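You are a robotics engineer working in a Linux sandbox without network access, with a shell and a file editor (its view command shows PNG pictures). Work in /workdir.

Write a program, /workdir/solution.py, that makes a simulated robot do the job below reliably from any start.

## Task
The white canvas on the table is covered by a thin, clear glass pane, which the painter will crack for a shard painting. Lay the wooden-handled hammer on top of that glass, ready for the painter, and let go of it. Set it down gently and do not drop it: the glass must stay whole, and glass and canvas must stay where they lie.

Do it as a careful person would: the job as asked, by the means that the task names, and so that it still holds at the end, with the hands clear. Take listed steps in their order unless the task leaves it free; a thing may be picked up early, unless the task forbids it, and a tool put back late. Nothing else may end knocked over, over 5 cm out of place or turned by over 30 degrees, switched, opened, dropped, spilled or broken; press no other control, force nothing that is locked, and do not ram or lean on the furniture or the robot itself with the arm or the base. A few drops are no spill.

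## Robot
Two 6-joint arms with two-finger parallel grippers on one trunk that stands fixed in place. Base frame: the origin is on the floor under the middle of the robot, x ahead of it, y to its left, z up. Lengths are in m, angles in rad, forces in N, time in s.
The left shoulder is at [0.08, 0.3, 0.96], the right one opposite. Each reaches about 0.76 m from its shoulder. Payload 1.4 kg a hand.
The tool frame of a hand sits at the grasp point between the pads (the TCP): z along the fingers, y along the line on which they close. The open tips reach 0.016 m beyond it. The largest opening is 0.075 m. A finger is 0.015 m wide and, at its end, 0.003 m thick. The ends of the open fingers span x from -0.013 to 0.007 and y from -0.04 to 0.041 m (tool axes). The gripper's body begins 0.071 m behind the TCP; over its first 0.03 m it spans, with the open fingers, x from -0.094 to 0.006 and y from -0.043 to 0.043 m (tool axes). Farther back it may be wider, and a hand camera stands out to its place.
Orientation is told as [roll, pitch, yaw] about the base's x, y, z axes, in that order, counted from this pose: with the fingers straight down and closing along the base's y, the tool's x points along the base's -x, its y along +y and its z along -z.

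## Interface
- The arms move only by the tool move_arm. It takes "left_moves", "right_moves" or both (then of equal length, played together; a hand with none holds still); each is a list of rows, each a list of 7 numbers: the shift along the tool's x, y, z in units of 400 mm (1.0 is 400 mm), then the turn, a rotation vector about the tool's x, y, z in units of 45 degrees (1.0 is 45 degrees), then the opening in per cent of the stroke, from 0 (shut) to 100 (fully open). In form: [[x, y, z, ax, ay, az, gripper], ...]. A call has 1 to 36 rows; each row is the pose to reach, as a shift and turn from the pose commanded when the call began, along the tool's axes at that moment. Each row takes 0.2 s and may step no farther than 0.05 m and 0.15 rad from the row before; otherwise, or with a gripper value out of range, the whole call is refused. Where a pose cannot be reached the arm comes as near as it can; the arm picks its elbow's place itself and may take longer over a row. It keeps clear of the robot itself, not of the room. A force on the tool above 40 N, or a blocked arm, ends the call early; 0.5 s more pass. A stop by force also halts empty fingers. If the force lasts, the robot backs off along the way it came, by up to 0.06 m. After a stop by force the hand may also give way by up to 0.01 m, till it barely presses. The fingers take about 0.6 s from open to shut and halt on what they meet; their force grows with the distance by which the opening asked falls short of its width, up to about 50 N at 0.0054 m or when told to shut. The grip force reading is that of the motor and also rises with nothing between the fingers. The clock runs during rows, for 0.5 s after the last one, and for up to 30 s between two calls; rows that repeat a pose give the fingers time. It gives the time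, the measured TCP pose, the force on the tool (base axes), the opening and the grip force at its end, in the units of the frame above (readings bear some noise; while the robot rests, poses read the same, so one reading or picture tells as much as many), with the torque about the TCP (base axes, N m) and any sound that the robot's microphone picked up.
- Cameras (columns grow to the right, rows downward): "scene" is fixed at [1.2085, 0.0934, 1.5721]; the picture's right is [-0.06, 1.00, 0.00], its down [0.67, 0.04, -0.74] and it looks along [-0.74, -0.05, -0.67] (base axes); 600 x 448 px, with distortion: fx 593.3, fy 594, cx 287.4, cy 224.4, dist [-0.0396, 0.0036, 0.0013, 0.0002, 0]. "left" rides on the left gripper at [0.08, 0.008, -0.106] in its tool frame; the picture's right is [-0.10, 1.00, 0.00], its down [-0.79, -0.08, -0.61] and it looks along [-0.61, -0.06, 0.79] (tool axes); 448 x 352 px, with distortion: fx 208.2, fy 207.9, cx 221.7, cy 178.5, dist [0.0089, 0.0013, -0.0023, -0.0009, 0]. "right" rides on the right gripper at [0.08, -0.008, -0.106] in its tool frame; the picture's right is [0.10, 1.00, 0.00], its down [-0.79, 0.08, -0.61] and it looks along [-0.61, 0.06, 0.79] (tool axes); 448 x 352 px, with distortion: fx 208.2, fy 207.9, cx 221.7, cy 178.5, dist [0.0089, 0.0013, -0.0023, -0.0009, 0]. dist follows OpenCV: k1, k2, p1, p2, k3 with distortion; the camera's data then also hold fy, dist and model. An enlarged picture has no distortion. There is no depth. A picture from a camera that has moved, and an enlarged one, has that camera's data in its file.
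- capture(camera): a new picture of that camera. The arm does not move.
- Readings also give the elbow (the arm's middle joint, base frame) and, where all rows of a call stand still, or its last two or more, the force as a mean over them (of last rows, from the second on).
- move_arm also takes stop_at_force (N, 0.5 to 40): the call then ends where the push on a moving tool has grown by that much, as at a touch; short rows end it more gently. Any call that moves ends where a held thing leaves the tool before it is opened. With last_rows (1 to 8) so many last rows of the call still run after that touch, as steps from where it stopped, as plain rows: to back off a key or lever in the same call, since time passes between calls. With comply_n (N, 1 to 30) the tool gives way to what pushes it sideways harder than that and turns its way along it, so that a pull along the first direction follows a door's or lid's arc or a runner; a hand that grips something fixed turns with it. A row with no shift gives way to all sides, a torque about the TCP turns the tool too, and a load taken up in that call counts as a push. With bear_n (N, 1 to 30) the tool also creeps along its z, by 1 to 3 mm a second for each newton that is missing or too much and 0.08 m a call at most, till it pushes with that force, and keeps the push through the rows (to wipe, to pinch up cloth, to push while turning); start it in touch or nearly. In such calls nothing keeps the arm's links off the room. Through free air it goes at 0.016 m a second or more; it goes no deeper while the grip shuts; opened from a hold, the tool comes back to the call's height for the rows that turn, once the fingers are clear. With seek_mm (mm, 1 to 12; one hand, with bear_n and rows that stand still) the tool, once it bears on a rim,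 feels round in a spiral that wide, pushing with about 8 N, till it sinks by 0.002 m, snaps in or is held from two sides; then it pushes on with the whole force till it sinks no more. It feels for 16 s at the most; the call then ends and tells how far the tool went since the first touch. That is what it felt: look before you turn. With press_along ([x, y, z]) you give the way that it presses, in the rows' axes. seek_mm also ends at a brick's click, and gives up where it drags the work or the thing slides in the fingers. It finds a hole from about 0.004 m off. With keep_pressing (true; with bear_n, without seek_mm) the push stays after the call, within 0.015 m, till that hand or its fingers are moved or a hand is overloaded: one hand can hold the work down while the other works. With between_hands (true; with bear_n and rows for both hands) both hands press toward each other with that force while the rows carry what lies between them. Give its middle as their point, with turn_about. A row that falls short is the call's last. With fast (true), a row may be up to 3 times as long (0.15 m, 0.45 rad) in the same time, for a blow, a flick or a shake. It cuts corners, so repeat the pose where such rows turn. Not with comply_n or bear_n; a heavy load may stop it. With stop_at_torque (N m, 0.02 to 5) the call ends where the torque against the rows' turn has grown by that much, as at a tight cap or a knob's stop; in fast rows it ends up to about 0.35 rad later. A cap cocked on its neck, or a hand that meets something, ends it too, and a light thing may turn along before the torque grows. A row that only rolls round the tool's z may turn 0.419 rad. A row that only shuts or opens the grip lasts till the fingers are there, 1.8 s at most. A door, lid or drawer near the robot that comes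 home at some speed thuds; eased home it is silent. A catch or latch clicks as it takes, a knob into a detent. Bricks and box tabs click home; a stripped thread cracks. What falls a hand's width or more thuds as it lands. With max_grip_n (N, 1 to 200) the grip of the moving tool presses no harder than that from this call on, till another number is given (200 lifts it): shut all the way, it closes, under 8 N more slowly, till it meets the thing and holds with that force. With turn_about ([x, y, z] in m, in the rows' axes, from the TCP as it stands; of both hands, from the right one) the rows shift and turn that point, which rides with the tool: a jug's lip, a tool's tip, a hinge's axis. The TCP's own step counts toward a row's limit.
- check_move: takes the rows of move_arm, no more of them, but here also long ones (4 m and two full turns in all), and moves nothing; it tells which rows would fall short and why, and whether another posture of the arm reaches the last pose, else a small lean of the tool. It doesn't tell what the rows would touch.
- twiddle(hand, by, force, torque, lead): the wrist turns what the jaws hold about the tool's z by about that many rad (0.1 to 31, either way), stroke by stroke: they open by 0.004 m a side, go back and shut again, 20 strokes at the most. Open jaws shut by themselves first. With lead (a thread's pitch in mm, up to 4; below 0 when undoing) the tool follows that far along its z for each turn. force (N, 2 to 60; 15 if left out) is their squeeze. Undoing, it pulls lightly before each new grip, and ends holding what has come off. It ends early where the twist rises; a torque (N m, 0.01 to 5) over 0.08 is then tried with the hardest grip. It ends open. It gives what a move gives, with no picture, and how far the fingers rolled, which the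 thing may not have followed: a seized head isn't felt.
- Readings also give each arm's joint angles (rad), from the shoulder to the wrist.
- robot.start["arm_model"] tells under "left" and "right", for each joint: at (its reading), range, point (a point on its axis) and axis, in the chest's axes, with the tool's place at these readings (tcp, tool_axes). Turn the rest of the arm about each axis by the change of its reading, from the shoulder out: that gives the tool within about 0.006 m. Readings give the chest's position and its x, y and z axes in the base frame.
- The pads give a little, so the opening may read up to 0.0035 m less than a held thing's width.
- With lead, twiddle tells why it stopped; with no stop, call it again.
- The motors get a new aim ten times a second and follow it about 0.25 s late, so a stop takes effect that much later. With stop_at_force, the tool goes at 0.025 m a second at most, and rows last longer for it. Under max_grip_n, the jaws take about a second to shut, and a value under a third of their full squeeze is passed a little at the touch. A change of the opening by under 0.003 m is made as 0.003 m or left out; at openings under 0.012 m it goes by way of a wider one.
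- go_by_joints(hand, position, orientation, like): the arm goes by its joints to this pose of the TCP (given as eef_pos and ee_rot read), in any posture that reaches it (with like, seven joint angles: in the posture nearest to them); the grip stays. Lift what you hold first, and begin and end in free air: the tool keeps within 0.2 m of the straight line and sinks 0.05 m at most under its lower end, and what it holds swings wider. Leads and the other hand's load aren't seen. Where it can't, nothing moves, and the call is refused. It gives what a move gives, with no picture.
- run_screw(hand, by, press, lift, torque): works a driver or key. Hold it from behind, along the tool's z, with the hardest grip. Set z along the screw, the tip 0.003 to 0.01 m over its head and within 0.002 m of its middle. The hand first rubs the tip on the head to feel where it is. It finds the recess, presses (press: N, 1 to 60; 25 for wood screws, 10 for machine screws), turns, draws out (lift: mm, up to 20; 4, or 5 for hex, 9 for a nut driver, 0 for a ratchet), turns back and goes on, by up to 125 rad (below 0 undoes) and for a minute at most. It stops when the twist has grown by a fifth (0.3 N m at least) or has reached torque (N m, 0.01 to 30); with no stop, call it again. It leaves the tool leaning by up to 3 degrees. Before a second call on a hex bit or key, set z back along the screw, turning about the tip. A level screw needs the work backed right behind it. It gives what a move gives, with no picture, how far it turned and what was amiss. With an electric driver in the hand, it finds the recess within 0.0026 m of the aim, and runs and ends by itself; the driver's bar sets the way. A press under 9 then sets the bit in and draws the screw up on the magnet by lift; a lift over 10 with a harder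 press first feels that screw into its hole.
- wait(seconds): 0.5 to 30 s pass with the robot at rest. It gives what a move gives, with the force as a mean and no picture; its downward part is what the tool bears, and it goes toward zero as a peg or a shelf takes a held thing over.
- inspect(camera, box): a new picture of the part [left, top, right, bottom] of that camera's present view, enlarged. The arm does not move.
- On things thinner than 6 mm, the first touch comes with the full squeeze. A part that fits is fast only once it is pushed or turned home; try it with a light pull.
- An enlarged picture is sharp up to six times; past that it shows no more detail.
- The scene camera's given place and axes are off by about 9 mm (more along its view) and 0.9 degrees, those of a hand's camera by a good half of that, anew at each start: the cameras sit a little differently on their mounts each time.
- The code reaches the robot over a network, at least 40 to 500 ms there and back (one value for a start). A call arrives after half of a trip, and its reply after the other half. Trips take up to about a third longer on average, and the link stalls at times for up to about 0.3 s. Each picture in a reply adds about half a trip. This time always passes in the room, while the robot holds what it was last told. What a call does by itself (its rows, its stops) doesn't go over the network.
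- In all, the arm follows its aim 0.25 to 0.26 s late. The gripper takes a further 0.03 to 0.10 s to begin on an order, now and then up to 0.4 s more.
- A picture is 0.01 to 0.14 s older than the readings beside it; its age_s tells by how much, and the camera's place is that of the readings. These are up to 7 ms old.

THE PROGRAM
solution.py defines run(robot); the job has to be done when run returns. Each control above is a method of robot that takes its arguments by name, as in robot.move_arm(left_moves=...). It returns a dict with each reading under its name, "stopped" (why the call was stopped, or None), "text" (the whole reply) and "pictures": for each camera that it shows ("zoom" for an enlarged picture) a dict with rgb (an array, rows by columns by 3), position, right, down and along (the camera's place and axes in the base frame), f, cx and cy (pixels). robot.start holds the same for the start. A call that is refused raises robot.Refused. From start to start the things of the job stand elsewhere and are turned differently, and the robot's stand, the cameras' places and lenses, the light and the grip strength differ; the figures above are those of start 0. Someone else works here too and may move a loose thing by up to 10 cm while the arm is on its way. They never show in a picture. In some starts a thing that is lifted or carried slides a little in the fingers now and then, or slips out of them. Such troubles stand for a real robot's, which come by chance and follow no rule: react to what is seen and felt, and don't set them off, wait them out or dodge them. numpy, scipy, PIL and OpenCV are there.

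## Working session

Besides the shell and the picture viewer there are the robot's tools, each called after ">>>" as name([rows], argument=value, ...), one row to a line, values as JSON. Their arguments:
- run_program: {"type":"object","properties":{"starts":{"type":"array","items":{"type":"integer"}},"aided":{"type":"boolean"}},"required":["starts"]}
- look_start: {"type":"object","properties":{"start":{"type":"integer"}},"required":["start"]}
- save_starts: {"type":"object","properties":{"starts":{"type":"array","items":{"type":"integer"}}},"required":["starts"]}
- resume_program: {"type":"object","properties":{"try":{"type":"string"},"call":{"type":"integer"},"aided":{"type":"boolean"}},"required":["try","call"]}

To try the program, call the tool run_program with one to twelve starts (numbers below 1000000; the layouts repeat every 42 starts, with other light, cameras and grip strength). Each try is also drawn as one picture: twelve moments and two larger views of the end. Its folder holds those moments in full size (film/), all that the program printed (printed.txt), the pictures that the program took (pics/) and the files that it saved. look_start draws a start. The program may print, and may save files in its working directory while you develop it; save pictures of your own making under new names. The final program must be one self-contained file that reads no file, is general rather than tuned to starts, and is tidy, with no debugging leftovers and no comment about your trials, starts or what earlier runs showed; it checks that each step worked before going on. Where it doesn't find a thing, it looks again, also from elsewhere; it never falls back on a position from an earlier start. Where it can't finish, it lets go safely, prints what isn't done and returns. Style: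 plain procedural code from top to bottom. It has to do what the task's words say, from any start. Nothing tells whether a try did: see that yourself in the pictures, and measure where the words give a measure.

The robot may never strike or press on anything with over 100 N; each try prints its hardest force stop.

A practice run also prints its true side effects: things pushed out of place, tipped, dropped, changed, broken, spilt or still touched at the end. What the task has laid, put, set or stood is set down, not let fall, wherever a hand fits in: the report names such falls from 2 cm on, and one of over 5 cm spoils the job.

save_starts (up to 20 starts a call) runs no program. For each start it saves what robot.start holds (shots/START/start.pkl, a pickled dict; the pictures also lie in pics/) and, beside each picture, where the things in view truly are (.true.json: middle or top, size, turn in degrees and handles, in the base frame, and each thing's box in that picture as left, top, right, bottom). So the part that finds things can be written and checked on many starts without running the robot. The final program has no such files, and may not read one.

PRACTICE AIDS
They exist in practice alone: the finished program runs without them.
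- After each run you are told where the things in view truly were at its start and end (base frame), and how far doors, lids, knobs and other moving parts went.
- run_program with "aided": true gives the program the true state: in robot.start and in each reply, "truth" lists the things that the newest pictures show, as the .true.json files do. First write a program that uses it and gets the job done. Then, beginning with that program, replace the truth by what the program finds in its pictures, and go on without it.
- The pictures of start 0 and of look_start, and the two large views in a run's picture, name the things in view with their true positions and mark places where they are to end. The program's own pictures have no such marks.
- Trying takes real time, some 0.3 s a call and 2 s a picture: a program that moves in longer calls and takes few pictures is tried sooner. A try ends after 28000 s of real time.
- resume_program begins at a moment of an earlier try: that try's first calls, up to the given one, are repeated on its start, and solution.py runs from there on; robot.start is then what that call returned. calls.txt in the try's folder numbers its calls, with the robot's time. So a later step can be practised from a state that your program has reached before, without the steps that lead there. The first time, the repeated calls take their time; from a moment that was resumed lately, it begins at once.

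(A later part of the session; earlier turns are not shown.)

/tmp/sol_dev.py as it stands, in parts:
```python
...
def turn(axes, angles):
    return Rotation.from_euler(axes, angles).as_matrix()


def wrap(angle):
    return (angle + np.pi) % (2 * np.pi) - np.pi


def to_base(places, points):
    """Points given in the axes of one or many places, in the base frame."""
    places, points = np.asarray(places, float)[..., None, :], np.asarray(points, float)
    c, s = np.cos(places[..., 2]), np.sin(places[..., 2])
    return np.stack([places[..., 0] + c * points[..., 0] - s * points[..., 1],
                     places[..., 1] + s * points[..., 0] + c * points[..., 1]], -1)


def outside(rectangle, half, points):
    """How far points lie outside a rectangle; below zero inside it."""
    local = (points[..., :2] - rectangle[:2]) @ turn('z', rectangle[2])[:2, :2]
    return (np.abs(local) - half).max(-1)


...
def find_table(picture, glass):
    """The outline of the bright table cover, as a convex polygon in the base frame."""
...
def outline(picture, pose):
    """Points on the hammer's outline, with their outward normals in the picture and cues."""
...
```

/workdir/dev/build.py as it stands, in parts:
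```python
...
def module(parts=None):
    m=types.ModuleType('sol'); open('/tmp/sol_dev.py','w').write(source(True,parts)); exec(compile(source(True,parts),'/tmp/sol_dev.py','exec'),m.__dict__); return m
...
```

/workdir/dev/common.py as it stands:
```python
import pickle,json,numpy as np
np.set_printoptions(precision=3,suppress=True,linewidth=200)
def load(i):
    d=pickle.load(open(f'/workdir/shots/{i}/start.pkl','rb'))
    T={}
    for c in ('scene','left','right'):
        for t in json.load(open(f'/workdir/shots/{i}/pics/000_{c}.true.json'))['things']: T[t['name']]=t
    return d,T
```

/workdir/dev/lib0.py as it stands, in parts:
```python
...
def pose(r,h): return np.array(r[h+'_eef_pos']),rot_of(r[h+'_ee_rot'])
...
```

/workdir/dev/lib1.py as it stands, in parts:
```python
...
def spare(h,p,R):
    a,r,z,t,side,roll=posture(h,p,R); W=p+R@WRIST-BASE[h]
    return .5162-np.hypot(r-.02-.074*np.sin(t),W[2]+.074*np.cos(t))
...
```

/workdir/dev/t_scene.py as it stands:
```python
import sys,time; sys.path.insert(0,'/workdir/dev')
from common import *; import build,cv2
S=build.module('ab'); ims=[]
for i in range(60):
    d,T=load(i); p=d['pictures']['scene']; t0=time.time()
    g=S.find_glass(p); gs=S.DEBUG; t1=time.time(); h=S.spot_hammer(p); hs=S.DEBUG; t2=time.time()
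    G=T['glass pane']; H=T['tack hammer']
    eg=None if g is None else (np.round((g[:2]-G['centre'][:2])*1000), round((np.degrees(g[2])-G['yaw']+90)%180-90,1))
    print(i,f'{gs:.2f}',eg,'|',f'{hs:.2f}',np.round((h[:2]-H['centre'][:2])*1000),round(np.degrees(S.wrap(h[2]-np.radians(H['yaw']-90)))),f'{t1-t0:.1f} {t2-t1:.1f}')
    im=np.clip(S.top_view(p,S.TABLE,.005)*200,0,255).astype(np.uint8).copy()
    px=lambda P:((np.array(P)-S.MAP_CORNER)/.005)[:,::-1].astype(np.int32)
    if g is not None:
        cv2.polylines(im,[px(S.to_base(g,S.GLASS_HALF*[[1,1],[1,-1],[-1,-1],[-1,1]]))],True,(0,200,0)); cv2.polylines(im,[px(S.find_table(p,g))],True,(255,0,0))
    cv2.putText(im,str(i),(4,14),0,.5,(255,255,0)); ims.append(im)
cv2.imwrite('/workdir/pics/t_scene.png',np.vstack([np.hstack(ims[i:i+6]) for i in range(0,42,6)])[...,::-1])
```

```bash
cd /workdir
cd dev/src; cat > d_arm.py <<'E'
# ---------------------------------------------------------------- moving an arm

# A posture is (swing about the base, wrist's radius, TCP's height, tilt, lean, roll).
BASE = {'left': np.array([.06, .3, .96]), 'right': np.array([.06, -.3, .96])}
SHOULDER, UPPER_ARM, FOREARM, WRIST_LINK = .02, .264, .2522, .074
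ELBOW_ZERO, WRIST_LIMIT, LEAN_LIMIT, ROLL_LIMIT = .2375, 1.53, 1.5, 2.05
WRIST = np.array([-.0435, 0., -.1666])  # in the tool's axes
DOWN = np.diag([-1., 1., -1.])
STROKE = .075
TRAVEL_HEIGHT = GLASS_TOP + .07
MOST_LAG = np.array([.06, .025, .06, .2, .12, .12])


def posture_of(side, pose):
    """The posture that puts the hand at a pose; works on arrays of poses too."""
    position, rotation = pose
    wrist = position + rotation @ WRIST - BASE[side]
    swing = np.arctan2(wrist[..., 1], wrist[..., 0])
    c, s = np.cos(swing)[..., None], np.sin(swing)[..., None]
    ahead = c * rotation[..., 0, :] + s * rotation[..., 1, :]
    across = c * rotation[..., 1, :] - s * rotation[..., 0, :]
    tilt = np.arctan2(ahead[..., 2], -rotation[..., 2, 2])
    back = -np.cos(tilt)[..., None] * ahead - np.sin(tilt)[..., None] * rotation[..., 2, :]
    return np.stack([swing, np.hypot(wrist[..., 0], wrist[..., 1]), position[..., 2], tilt,
                     np.arcsin(across[..., 2]), np.arctan2(-back[..., 1], back[..., 0])], -1)


def pose_of(side, posture):
    swing, radius, height, tilt, lean, roll = posture
    rotation = turn('ZY', [swing, -tilt]) @ DOWN @ turn('XZ', [-lean, roll])
    position = BASE[side] + radius * np.array([np.cos(swing), np.sin(swing), 0]) - rotation @ WRIST
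    return np.r_[position[:2], height], rotation


def arm_limits(posture):
    """How much farther out the wrist could go (m), and how much farther down it could bend."""
    _, radius, height, tilt, lean, roll = np.moveaxis(posture, -1, 0)
    rise = (-WRIST[2] * np.cos(tilt) * np.cos(lean)
            - WRIST[0] * (np.sin(tilt) * np.cos(roll) + np.cos(tilt) * np.sin(lean) * np.sin(roll)))
    out = radius - SHOULDER - WRIST_LINK * np.sin(tilt)
    up = height + rise + WRIST_LINK * np.cos(tilt) - BASE['left'][2]
    bend = np.arccos(np.clip((out ** 2 + up ** 2 - UPPER_ARM ** 2 - FOREARM ** 2)
                             / (2 * UPPER_ARM * FOREARM), -1, 1))
    slope = np.arctan2(up, out) + np.arctan2(FOREARM * np.sin(bend),
                                             UPPER_ARM + FOREARM * np.cos(bend))
    wrist_bend = np.pi / 2 - tilt + slope - bend - ELBOW_ZERO
    return np.sqrt((UPPER_ARM + FOREARM - .0015) ** 2 - up ** 2) - out, WRIST_LIMIT - wrist_bend


def within_reach(posture):
    """The nearest posture that the joints allow."""
    posture = np.array(posture, float)
    posture[4:] = np.clip(posture[4:], (-LEAN_LIMIT, -ROLL_LIMIT), (LEAN_LIMIT, ROLL_LIMIT))
    for _ in range(4):
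        posture[1] += min(arm_limits(posture)[0], 0)
        posture[3] -= min(arm_limits(posture)[1], 0)
    return posture


def hand_shape(opening):
    """Balls (x, y, z, radius in the tool's axes) for the fingertips, knuckles and camera."""
    half = opening / 2
    return np.array([(x, side * (half + .002), .016, 0) for x in (-.013, .007) for side in (-1, 1)]
                    + [(.006, side * (half + .028), -.067, 0) for side in (-1, 1)]
                    + [(.08, side * .008, -.106, .02) for side in (-1, 1)])


def undersides(pose, opening):
    """The lowest point of each ball of the hand's shape."""
    balls = hand_shape(opening)
    return pose[0][..., None, :] + balls[:, :3] @ pose[1].swapaxes(-1, -2) - balls[:, 3:] * UP


def new_arm(robot, side):
    """What is kept of an arm: its command, where it is meant to be, and the gap between."""
    arm = {'robot': robot, 'side': side, 'reply': robot.start, 'opening': STROKE}
    start_afresh(arm)
    return arm


def hand_pose(arm):
    reply, side = arm['reply'], arm['side']
    return np.array(reply[side + '_eef_pos']), turn('xyz', reply[side + '_ee_rot']) @ DOWN


def start_afresh(arm):
    arm['command'] = arm['goal'] = posture_of(arm['side'], hand_pose(arm))
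    arm['lag'] = np.zeros(6)


def follow(arm, postures, speed=1., rest=0):
    """Move smoothly through the postures. Returns whether the move ran to its end."""
    side = arm['side']
    corners = np.array([arm['command']] + [posture + arm['lag'] for posture in postures])
    path = np.vstack([np.linspace(a, b, 6) for a, b in zip(corners, corners[1:])])
    path = np.array([within_reach(posture) for posture in path])
    poses = [pose_of(side, posture) for posture in path]
    steps = [max(np.linalg.norm(b[0] - a[0]) / .03,
                 Rotation.from_matrix(a[1].T @ b[1]).magnitude() / .09) + 1e-9
             for a, b in zip(poses, poses[1:])]
    along = np.r_[0, np.cumsum(steps)]
    share = np.linspace(0, 1, 1 + int(np.ceil(along[-1] / speed)))[1:]
    share = np.r_[share * share * (3 - 2 * share), np.ones(rest)]
    path = np.array([np.interp(share * along[-1], along, values) for values in path.T]).T
    for first in range(0, len(path), 20):
        origin, axes = pose_of(side, arm['command'])
        rows = []
        for posture in path[first:first + 20]:
            position, rotation = pose_of(side, posture)
            twist = Rotation.from_matrix(axes.T @ rotation).as_rotvec()
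            rows.append([*(axes.T @ (position - origin) / .4), *(twist / (np.pi / 4)),
                         100 * arm['opening'] / STROKE])
        arm['reply'] = arm['robot'].move_arm(**{side + '_moves': rows})
        arm['command'] = posture
        trace(arm, postures[-1])  #DEV
        if arm['reply']['stopped']:
            start_afresh(arm)
            return False
    arm['goal'] = np.array(postures[-1])
    return True


def learn_lag(arm, gain=1.):
    """Add what the soft joints fell short by to the lead that the command keeps."""
    error = within_reach(arm['goal']) - posture_of(arm['side'], hand_pose(arm))
    arm['lag'] = np.clip(arm['lag'] + gain * error, -MOST_LAG, MOST_LAG)
    return max(np.abs(error * (.6, 1, 1, .15, .15, .1)))


def settle(arm, tolerance=.003):
    """Correct the command until the hand reads what it should."""
    for _ in range(4):
        if learn_lag(arm, .9) < tolerance:
            break
        if not follow(arm, [arm['goal']], .4):
            return False
    return True


def set_opening(arm, opening):
    """Open or shut the fingers, and tell the width at which they came to rest."""
    arm['opening'] = opening
    follow(arm, [arm['goal']], rest=4)
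    return arm['reply'][arm['side'] + '_width']


def travel(arm, target):
    """Take the empty hand to a posture: up first, across well above everything, then down."""
    way = np.linspace(arm['goal'], target, 8)
    for posture in way:
        lowest = undersides(pose_of(arm['side'], posture), STROKE)[:, 2].min()
        posture[2] += max(TRAVEL_HEIGHT - lowest, 0)
    arm['lag'] = arm['lag'] * (0, 0, 1, .5, 0, 0)
    if way[0, 2] - arm['goal'][2] > .01:
        follow(arm, way[:1], .6)
        settle(arm, .012)
    arrived = follow(arm, way[1:]) and settle(arm, .012)
    if arrived and way[-1, 2] - target[2] > .002:
        arrived = follow(arm, [target], .5)
    return arrived and settle(arm, .005)


def park(arm, swing=1.25):
    """Fold the arm away to its own side, out of the scene camera's way."""
    target = np.array([swing * np.sign(BASE[arm['side']][1]), .25, 1., .25, 0, 0])
    if np.abs(target - arm['goal']).max() > .02:
        travel(arm, target)


def feel_down(arm, lowest, patience):
    """Sink in small steps until the hand stays put though its command goes on down.

    Returns whether it met something above the lowest height allowed.
    """
    step, heights = .004, [hand_pose(arm)[0][2]]
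    while heights[-1] > lowest and len(heights) < 40:
        if not follow(arm, [arm['goal'] - (0, 0, step, 0, 0, 0)]):
            return False
        heights.append(hand_pose(arm)[0][2])
        if len(heights) > patience and heights[-1 - patience] - heights[-1] < .2 * step * patience:
            arm['lag'] = arm['lag'] + (0, 0, arm['goal'][2] - heights[-1], 0, 0, 0)
            arm['goal'] = np.r_[arm['goal'][:2], heights[-1], arm['goal'][3:]]
            return True
        if heights[-2] - heights[-1] > .5 * step:
            learn_lag(arm, np.array([.5, .5, 0, .3, .3, .3]))
    return False


def ease_up(arm, rise):
    """Raise the command in small steps until the hand has risen by that much."""
    height = arm['goal'][2] + rise
    for _ in range(16):
        arm['lag'] = arm['lag'] + (0, 0, .004, 0, 0, 0)
        follow(arm, [arm['goal']])
        if hand_pose(arm)[0][2] > height:
            break


E
cat > e_plan.py <<'E'
# ---------------------------------------------------------------- planning

HAMMER_OUTLINE = np.array([(.157, HEAD_HALF), (.141, HEAD_HALF), (.155, -HEAD_HALF),
                           (.146, -HEAD_HALF), (.161, 0), (BUTT, .015), (BUTT, -.015)]
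                          + [(x, 0) for x in (-.11, -.06, -.01, .04, .09)])
CARRY_RISE = .05


def make_grip(kind, point, bearing, tilt, roll=0., opening=STROKE, cost=0.):
    """A hand's pose in the hammer's axes, with its fingertips just above the table.

    bearing is the way the fingers point, seen from above; the angles are in degrees.
    A hook has its lower fingertip at the point, any other grip its TCP.
    """
    rotation = turn('ZY', np.radians([bearing, -tilt])) @ DOWN @ turn('z', np.radians(roll))
    shape = undersides((np.zeros(3), rotation), opening)
    tip = shape[shape[:4, 2].argmin()]
    position = np.r_[point, .002 - HALF_THICK - tip[2]]
    if kind == 'hook':
        position += (-tip[0], -tip[1], .008)
    shape = shape + position
    over_hammer = (np.abs(shape[6:, 1]) < .04) & (np.abs(shape[6:, 0]) < .185)
    room = (shape[6:, 2] + HALF_THICK - 2 * HALF_THICK * over_hammer).min()
    cost += np.inf if room < .006 else .6 * np.exp(-(room - .006) / .008)
    return {'kind': kind, 'pose': (position, rotation), 'opening': opening, 'cost': cost}


def carrying_grips():
    """Level grips on the handle near the point of balance."""
    grips = [make_grip('carry', (x, 0), bearing, tilt, cost=cost)
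             for x, cost in ((.07, .15), (BALANCE, 0), (.1, .05), (.115, .2))
             for bearing in (0, 180) for tilt in (0, 12, 24, 32, 38, 43, 47, 50)]
    return [grip for grip in grips if grip['cost'] < np.inf]


def dragging_grips():
    """Grips that only draw the hammer along: on the handle, on the head, or hooked behind it."""
    grips = [make_grip('drag', (x, 0), bearing, tilt, cost=2 * (.05 - x))
             for x in (-.14, -.1, -.06, -.02, .02, .05)
             for bearing in (0, 180) for tilt in (0, 15, 28, 38, 45, 50)]
    slants = [(tilt, 0) for tilt in (25, 38, 45, 50, 54)]
    slants += [(tilt, sign * roll) for sign in (-1, 1)
               for tilt, roll in ((55, 15), (55, 25), (60, 25), (60, 35), (64, 30), (68, 38))]
    for end in (-1, 1):
        for tilt, roll in slants:
            for askew in range(-60, 61, 10):
                for reach_in in (.042, .052):
                    grip = make_grip('drag', (HEAD, end * reach_in), askew - 90 * end, tilt, roll,
                                     .05, .2 + abs(roll) / 60 + 20 * (reach_in - .042))
                    closing = grip['pose'][1][:, 1]
                    grip['cost'] += (np.arctan(closing[1] / closing[0]) / .35) ** 2
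                    grips.append(grip)
                for depth, cost in ((.035, .6), (.028, .9), (.022, 1.5), (.016, 2.5)):
                    if end * roll >= 0 and tilt > 44:
                        grips.append(make_grip(
                            'hook', (HEAD - depth, end * .028), 180 + askew, tilt, roll,
                            STROKE if roll else .056, cost + (askew / 55) ** 2 + (tilt - 45) / 40))
    return [grip for grip in grips if grip['cost'] < 4]


def lying(places, surface):
    """The hammer's pose, or poses, when it lies flat at these places."""
    places = np.asarray(places, float)
    position = np.concatenate([places[..., :2], 0 * places[..., :1] + surface + HALF_THICK], -1)
    return position, Rotation.from_rotvec(places[..., 2:] * UP).as_matrix()


def place_of(pose):
    return np.r_[pose[0][:2], np.arctan2(pose[1][1, 0], pose[1][0, 0])]


def compose(outer, inner):
    return outer[0] + outer[1] @ inner[0], outer[1] @ inner[1]


def tipped(grip, angle):
    """The hand's pose in the axes of a lying hammer, with both turned head down by an angle."""
    rotation, pivot = turn('y', angle), np.array([HEAD, 0, -HALF_THICK])
    return compose((pivot - rotation @ pivot, rotation), grip['pose'])


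def grip_cost(side, grip, hammer, glass, tip=0.):
    """How hard it is to have this grip on a hammer at these poses; infinite if impossible."""
    hand = compose(hammer, tipped(grip, tip))
    posture = posture_of(side, hand)
    reach = arm_limits(posture)[0]
    bend = arm_limits(posture + (0, 0, CARRY_RISE * (grip['kind'] == 'carry'), 0, 0, 0))[1]
    shape = undersides(hand, grip['opening'])
    gap = outside(glass, CANVAS_HALF, shape) - hand_shape(0)[:, 3]
    gap = np.where(shape[..., 2] < GLASS_TOP + .015, gap, 1.)
    gap = np.where(shape[..., 2] > GLASS_TOP + (hand_shape(0)[:, 3] > 0) * .005, gap + .03, gap)
    gap = np.where(shape[..., 2] > GLASS_TOP + (hand_shape(0)[:, 3] > 0) * .005,
                   np.maximum(gap, .04), gap).min(-1)
    margins = [(reach - .002, .008, .6), (bend - .08, .1, .4), (gap - .008, .015, 1.),
               (1.85 - np.abs(posture[..., 5]), .2, .3), (1.1 - np.abs(posture[..., 4]), .2, .3),
               (posture[..., 1] - .27, .04, .4), (1.3 - np.abs(posture[..., 0]), .15, .3)]
    return grip['cost'] + sum(np.where(margin < 0, np.inf, weight * np.exp(-np.abs(margin) / scale))
                              for margin, scale, weight in margins)


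def table_margin(table, points):
    """How far points lie inside the table's outline."""
    edges = np.roll(table, -1, 0) - table
    inward = np.c_[-edges[:, 1], edges[:, 0]] / np.linalg.norm(edges, axis=1)[:, None]
    return (points @ inward.T - (table * inward).sum(1)).min(-1)


def table_room(places, glass, table):
    """The room that a hammer at these places has from the canvas and the table's edge."""
    points = to_base(places, HAMMER_OUTLINE)
    from_edge = table_margin(table, points) - np.where(HAMMER_OUTLINE[:, 0] > -.1, .03, -.02)
    return np.minimum(outside(glass, CANVAS_HALF, points), from_edge).min(-1)


def glass_margin(places, glass):
    """How far the whole hammer lies inside the glass's edge."""
    return -outside(glass, GLASS_HALF, to_base(places, HAMMER_OUTLINE)).max(-1)


def end_cost(places, glass):
    """How poor these places are for the hammer to end at."""
    head = -outside(glass, GLASS_HALF, to_base(places, HAMMER_OUTLINE[:5])).max(-1)
    off_centre = np.linalg.norm(places[..., :2] - glass[:2], axis=-1)
    return ((np.maximum(.035 - glass_margin(places, glass), 0) / .035) ** 2
            + (np.maximum(.04 - head, 0) / .03) ** 2 + .5 * (off_centre / .08) ** 2)


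def grid(*axes):
    return np.stack(np.meshgrid(*axes, indexing='ij'), -1).reshape(-1, len(axes))


def carrying_moves(glass, table):
    """For each hand and carrying grip: where best to take the hammer, and what all that costs."""
    headings = np.radians(np.arange(0, 360, 10))
    on_glass = grid(np.arange(-.09, .091, .015), np.arange(-.09, .091, .015), headings)
    on_glass[:, :2] += glass[:2]
    on_glass = on_glass[end_cost(on_glass, glass) < 8]
    on_table = grid(np.arange(.3, .9, .03), np.arange(-.6, .7, .03), headings[::2])
    on_table = on_table[table_room(on_table, glass, table) > .035]
    ends, glass_poses = end_cost(on_glass, glass), lying(on_glass, GLASS_TOP)
    moves = []
    for side in BASE:
        for grip in carrying_grips():
            tips = (0., .08, .15) if grip['pose'][1][0, 2] < -.65 else (0.,)
            costs = np.array([grip_cost(side, grip, glass_poses, glass, tip) + ends + 6 * tip
                              for tip in tips]) - grip['cost']
            tip, best = np.unravel_index(costs.argmin(), costs.shape)
            moves.append({'side': side, 'grip': grip, 'to': on_glass[best], 'surface': GLASS_TOP,
                          'tip': tips[tip], 'cost': 1 + costs.min()})
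    if len(on_table):
        table_poses = lying(on_table, TABLE)
        costs = np.array([grip_cost(move['side'], move['grip'], table_poses, glass) for move in moves])
        cramped = .5 * np.exp(-(table_room(on_table, glass, table) - .035) / .02)
        for _ in range(2):
            onward = (costs + [[move['cost']] for move in moves]).min(0) + cramped
            for move, cost in zip(moves, costs):
                total = 1 + cost - move['grip']['cost'] + onward
                if total.min() < move['cost']:
                    move.update(to=on_table[total.argmin()], surface=TABLE, tip=0., cost=total.min())
    return moves


def plan(hammer, glass, table, carries, failed):
    """The best next move of the hammer, or None; grips like those that failed cost more."""
    def start_cost(side, grip):
        alike = sum(move['side'] == side and move['grip']['kind'] == grip['kind']
                    and np.abs(move['grip']['pose'][1] - grip['pose'][1]).max() < .1 for move in failed)
        return grip_cost(side, grip, hammer, glass) + .4 * alike

    options = [dict(move, cost=move['cost'] + start_cost(move['side'], move['grip']))
               for move in carries]
    place = place_of(hammer)
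    starts = [(start_cost(side, grip), side, grip) for side in BASE for grip in dragging_grips()]
    starts = sorted((start for start in starts if start[0] < np.inf), key=lambda start: start[0])
    least_room = min(table_room(place, glass, table) - .005, .03)
    useful = sorted(carries, key=lambda move: move['cost'] + move['grip']['cost'])
    useful = [move for move in useful if move['cost'] < np.inf]
    for cost, side, grip in starts[:10] + starts[10:100:9]:
        if hammer[0][2] > GLASS_TOP or cost + 2 > min(option['cost'] for option in options):
            break
        if grip['kind'] == 'hook':
            pulls = grid([.04, .07, .1, .13], [place[2]], [0])
        else:
            pulls = grid([.05, .09, .13, .17], np.arange(12) * np.pi / 6, [-.6, -.3, 0, .3, .6])
        held = to_base(place, grip['pose'][0][:2])[0]
        for share in (.3, .65, 1.):
            places = np.c_[held + share * pulls[:, :1] * np.c_[np.cos(pulls[:, 1]), np.sin(pulls[:, 1])],
                           place[2] + share * pulls[:, 2]]
            places[:, :2] = to_base(places, -grip['pose'][0][:2])[:, 0]
            effort = grip_cost(side, grip, lying(places, TABLE), glass) - grip['cost']
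            free = (effort < np.inf) & (table_room(places, glass, table) > least_room)
            pulls, places, effort = pulls[free], places[free], effort[free]
        if len(places):
            poses = lying(places, TABLE)
            onward = np.min([grip_cost(move['side'], move['grip'], poses, glass) + move['cost']
                             for move in useful], 0)
            distance = np.linalg.norm(to_base(places, [BALANCE, 0])[:, 0] - BASE[side][:2], axis=1)
            onward = np.minimum(onward, useful[0]['cost'] + 3 + 15 * np.maximum(distance - .55, 0))
            total = 1 + cost + effort + onward + 2 * pulls[:, 0] + .6 * np.abs(pulls[:, 2])
            options.append({'side': side, 'grip': grip, 'to': places[total.argmin()],
                            'surface': TABLE, 'tip': 0., 'cost': total.min()})
    best = min(options, key=lambda option: option['cost'])
    return best if best['cost'] < np.inf else None


E
cd /workdir; cat > dev/t_plan.py <<'E'
import sys,time,pickle; sys.path.insert(0,'/workdir/dev')
from common import *; import build,cv2
S=build.module('abcde')
def desc(m):
    g=m['grip']; p,R=g['pose']; z=R[:,2]
    return f"{m['side'][0]}:{g['kind']}({p[0]:.3f},{p[1]:.3f} b{np.degrees(np.arctan2(z[1],z[0])):.0f} t{np.degrees(np.arccos(-z[2])):.0f} sl{np.degrees(np.arcsin(R[2,1])):.0f})->{'G' if m['surface']>.87 else 'T'}({m['to'][0]:.2f},{m['to'][1]:.2f},{np.degrees(S.wrap(m['to'][2])):.0f}){' tip%.2f'%m['tip'] if m['tip'] else ''} c{m['cost']:.1f}"
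if __name__=='__main__':
  v=np.array([.3,.45,.9,.6,.4,.7]); P=S.pose_of('left',v); assert np.allclose(S.posture_of('left',P),v)
  import lib1; print(S.arm_limits(v),lib1.spare('left',*P),lib1.posture('left',*P))
  for i in map(int,sys.argv[1:]):
    d,T=load(i); p=d['pictures']['scene']; t0=time.time()
    G=T['glass pane']; H=T['tack hammer']; g=np.r_[G['centre'][:2],np.radians(G['yaw'])]; h=np.r_[H['centre'][:2],np.radians(H['yaw']-90)]
    table=S.find_table(p,g); car=S.carrying_moves(g,table); t1=time.time(); out=[]
    for k in range(5):
        m=S.plan(S.lying(h,S.TABLE),g,table,car,[])
        if m is None: out.append('NONE'); break
        out.append(desc(m)); h=m['to']
        if m['surface']>.87: out.append(f"margin {S.glass_margin(h,g):.3f}"); break
    print(i,' '.join(out),f'{t1-t0:.1f}s {time.time()-t1:.1f}s',flush=True)
E
export OMP_NUM_THREADS=1 OPENBLAS_NUM_THREADS=1; python3 dev/t_plan.py $(seq 0 20) > /tmp/a0 2>&1 & python3 dev/t_plan.py $(seq 21 41) > /tmp/a1 2>&1; wait; cat /tmp/a0 /tmp/a1
```

```text
(np.float64(0.10242738429817538), np.float64(1.0587908181022905)) 0.1043523455372326 [0.3  0.45 0.9  0.6  0.4  0.7 ]
0 r:drag(-0.060,0.000 b0 t28 sl0)->T(0.48,-0.06,-12) c4.1 l:carry(0.070,0.000 b0 t38 sl0)->G(0.55,0.23,-80) c1.9 margin 0.034 0.6s 1.0s
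1 r:carry(0.115,0.000 b180 t47 sl0)->G(0.47,0.12,-90) c2.3 margin 0.036 0.6s 0.4s
2 NONE 0.7s 0.4s
3 r:carry(0.115,0.000 b180 t47 sl0)->G(0.42,0.05,-90) c2.5 margin 0.036 0.7s 0.4s
4 r:drag(0.151,0.052 b-110 t45 sl0)->T(0.67,-0.36,124) c4.7 r:carry(0.085,0.000 b180 t38 sl0)->G(0.42,0.04,-90) c1.4 margin 0.037 0.8s 1.0s
5 r:drag(0.151,0.042 b-90 t38 sl0)->T(0.53,-0.30,98) c3.8 r:carry(0.085,0.000 b180 t32 sl0)->G(0.45,0.17,-100) c1.7 margin 0.032 0.6s 1.1s
6 r:drag(0.151,0.042 b-90 t38 sl0)->T(0.63,-0.23,134) c2.8 r:carry(0.085,0.000 b180 t38 sl0)->G(0.45,0.18,-90) c1.3 margin 0.037 0.6s 1.0s
7 NONE 0.8s 0.4s
8 r:hook(0.129,0.000 b180 t60 sl-30)->T(0.76,-0.37,171) c5.2 r:carry(0.100,0.000 b180 t38 sl0)->G(0.46,-0.07,-90) c1.4 margin 0.037 1.0s 0.8s
9 r:hook(0.121,-0.000 b170 t60 sl-30)->T(0.73,-0.43,-158) c4.0 r:carry(0.100,0.000 b180 t43 sl0)->G(0.42,0.01,-90) c1.4 margin 0.037 0.9s 1.0s
10 r:drag(-0.020,0.000 b0 t28 sl0)->T(0.46,0.01,14) c2.7 l:carry(0.085,0.000 b0 t32 sl0)->G(0.47,0.35,90) c1.3 margin 0.036 0.6s 1.1s
11 r:hook(0.122,0.004 b170 t55 sl-20)->T(0.69,-0.07,-152) c4.8 r:carry(0.085,0.000 b180 t38 sl0)->T(0.60,0.00,-180) c2.4 l:carry(0.085,0.000 b180 t32 sl0)->G(0.48,0.40,-110) c1.3 margin 0.026 0.9s 1.5s
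12 l:carry(0.100,0.000 b180 t24 sl0)->T(0.63,0.09,-180) c5.2 r:carry(0.115,0.000 b180 t43 sl0)->G(0.76,-0.15,-130) tip0.15 c3.8 margin 0.015 0.6s 1.5s
13 r:hook(0.105,0.003 b-160 t55 sl-20)->T(0.79,-0.15,177) c8.2 NONE 0.7s 1.1s
14 r:carry(0.115,0.000 b180 t47 sl0)->T(0.69,0.03,-180) c3.2 l:carry(0.100,0.000 b180 t38 sl0)->G(0.74,0.34,-160) c1.3 margin 0.035 0.6s 0.8s
15 r:carry(0.115,0.000 b180 t43 sl0)->G(0.47,0.22,-90) c1.5 margin 0.037 0.7s 0.4s
16 r:drag(-0.060,0.000 b0 t38 sl0)->T(0.60,-0.26,-22) c4.0 r:carry(0.070,0.000 b0 t38 sl0)->G(0.39,0.13,80) c2.5 margin 0.021 0.7s 1.5s
17 r:carry(0.115,0.000 b180 t47 sl0)->G(0.42,0.01,-90) c2.1 margin 0.037 1.0s 0.4s
18 r:drag(0.151,-0.042 b90 t45 sl0)->T(0.73,-0.07,-128) c5.1 r:carry(0.115,0.000 b180 t43 sl0)->T(0.66,-0.03,160) c3.2 l:carry(0.100,0.000 b180 t38 sl0)->G(0.70,0.30,-160) c1.3 margin 0.035 0.6s 1.4s
19 r:drag(0.151,-0.052 b100 t38 sl0)->T(0.68,-0.23,-131) c3.9 r:carry(0.085,0.000 b180 t38 sl0)->G(0.42,-0.00,-90) c1.3 margin 0.037 0.7s 0.8s
20 l:carry(0.085,0.000 b0 t24 sl0)->T(0.45,0.09,-80) c8.4 r:carry(0.115,0.000 b180 t47 sl0)->G(0.83,-0.15,-150) tip0.15 c7.3 margin -0.014 0.8s 1.9s
(np.float64(0.10242738429817538), np.float64(1.0587908181022905)) 0.1043523455372326 [0.3  0.45 0.9  0.6  0.4  0.7 ]
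21 r:carry(0.115,0.000 b180 t47 sl0)->G(0.84,-0.24,-180) tip0.08 c7.3 margin -0.014 0.7s 0.8s
22 r:hook(0.130,-0.003 b150 t60 sl-30)->T(0.75,-0.14,-124) c8.5 r:drag(0.151,-0.042 b90 t38 sl-0)->T(0.66,-0.14,-124) c2.7 r:carry(0.085,0.000 b180 t38 sl0)->G(0.47,0.14,-90) c1.2 margin 0.036 0.8s 1.6s
23 NONE 0.6s 0.4s
24 r:drag(0.151,-0.042 b90 t45 sl0)->T(0.66,-0.07,-121) c3.4 r:carry(0.100,0.000 b180 t38 sl0)->G(0.47,0.14,-90) c1.3 margin 0.037 0.8s 1.0s
25 r:drag(-0.060,0.000 b0 t38 sl0)->T(0.54,-0.43,22) c2.8 r:carry(0.085,0.000 b0 t32 sl0)->G(0.42,0.02,90) c1.3 margin 0.036 1.2s 1.0s
26 r:drag(0.151,0.042 b-90 t38 sl0)->T(0.60,-0.08,125) c2.8 l:carry(0.085,0.000 b180 t38 sl0)->G(0.48,0.38,-110) c1.3 margin 0.026 0.7s 1.1s
27 r:drag(-0.060,0.000 b0 t28 sl0)->T(0.50,-0.14,-19) c5.7 r:drag(0.050,0.000 b0 t28 sl0)->T(0.50,-0.09,-19) c5.3 r:drag(0.050,0.000 b0 t28 sl0)->T(0.50,-0.14,-19) c5.3 r:drag(0.050,0.000 b0 t28 sl0)->T(0.50,-0.09,-19) c5.3 r:drag(0.050,0.000 b0 t28 sl0)->T(0.50,-0.14,-19) c5.3 0.6s 3.5s
28 r:carry(0.115,0.000 b180 t47 sl0)->G(0.72,-0.10,-120) c2.7 margin 0.021 0.6s 0.7s
29 r:hook(0.121,0.000 b-170 t60 sl30)->T(0.75,-0.24,158) c3.9 r:carry(0.085,0.000 b180 t43 sl0)->G(0.47,0.16,-90) c1.3 margin 0.037 0.9s 0.9s
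30 r:carry(0.100,0.000 b180 t47 sl0)->G(0.76,-0.15,-130) tip0.08 c4.1 margin 0.015 0.6s 0.9s
31 r:drag(-0.060,0.000 b0 t38 sl0)->T(0.54,-0.18,11) c5.0 r:carry(0.085,0.000 b0 t32 sl0)->T(0.45,-0.09,-20) c3.4 l:carry(0.070,0.000 b0 t38 sl0)->G(0.46,0.23,-90) c2.0 margin 0.037 0.6s 1.6s
32 r:drag(0.151,-0.052 b90 t45 sl0)->T(0.67,-0.29,-129) c3.8 r:carry(0.085,0.000 b180 t38 sl0)->G(0.42,0.03,-90) c1.3 margin 0.037 1.1s 0.9s
33 r:drag(-0.060,0.000 b0 t28 sl0)->T(0.51,-0.17,-8) c5.8 r:drag(0.050,0.000 b0 t28 sl0)->T(0.45,-0.10,-42) c4.0 l:carry(0.070,0.000 b0 t38 sl0)->G(0.58,0.20,-70) c2.4 margin 0.026 0.6s 1.7s
34 NONE 0.9s 0.4s
35 r:carry(0.115,0.000 b180 t47 sl0)->G(0.47,0.12,-90) c2.7 margin 0.036 0.6s 0.4s
36 l:carry(0.085,0.000 b180 t32 sl0)->T(0.63,0.12,-160) c7.6 r:carry(0.115,0.000 b180 t43 sl0)->G(0.81,-0.23,-150) tip0.15 c6.5 margin -0.014 0.7s 1.6s
37 r:drag(-0.060,0.000 b0 t28 sl0)->T(0.45,-0.09,-2) c3.8 l:carry(0.070,0.000 b0 t38 sl0)->G(0.51,0.23,-80) c2.1 margin 0.034 0.6s 1.1s
38 l:drag(-0.060,0.000 b0 t38 sl0)->T(0.53,0.02,-16) c3.5 l:carry(0.070,0.000 b0 t38 sl0)->G(0.52,0.32,-80) c1.9 margin 0.034 0.6s 1.0s
39 r:carry(0.100,0.000 b180 t43 sl0)->G(0.79,-0.28,-180) c6.6 margin -0.014 0.6s 0.8s
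40 NONE 0.8s 0.4s
41 r:drag(0.151,0.042 b-90 t45 sl0)->T(0.66,-0.47,117) c3.3 r:carry(0.085,0.000 b180 t38 sl0)->G(0.42,-0.00,-90) c1.3 margin 0.037 0.8s 1.0s
```

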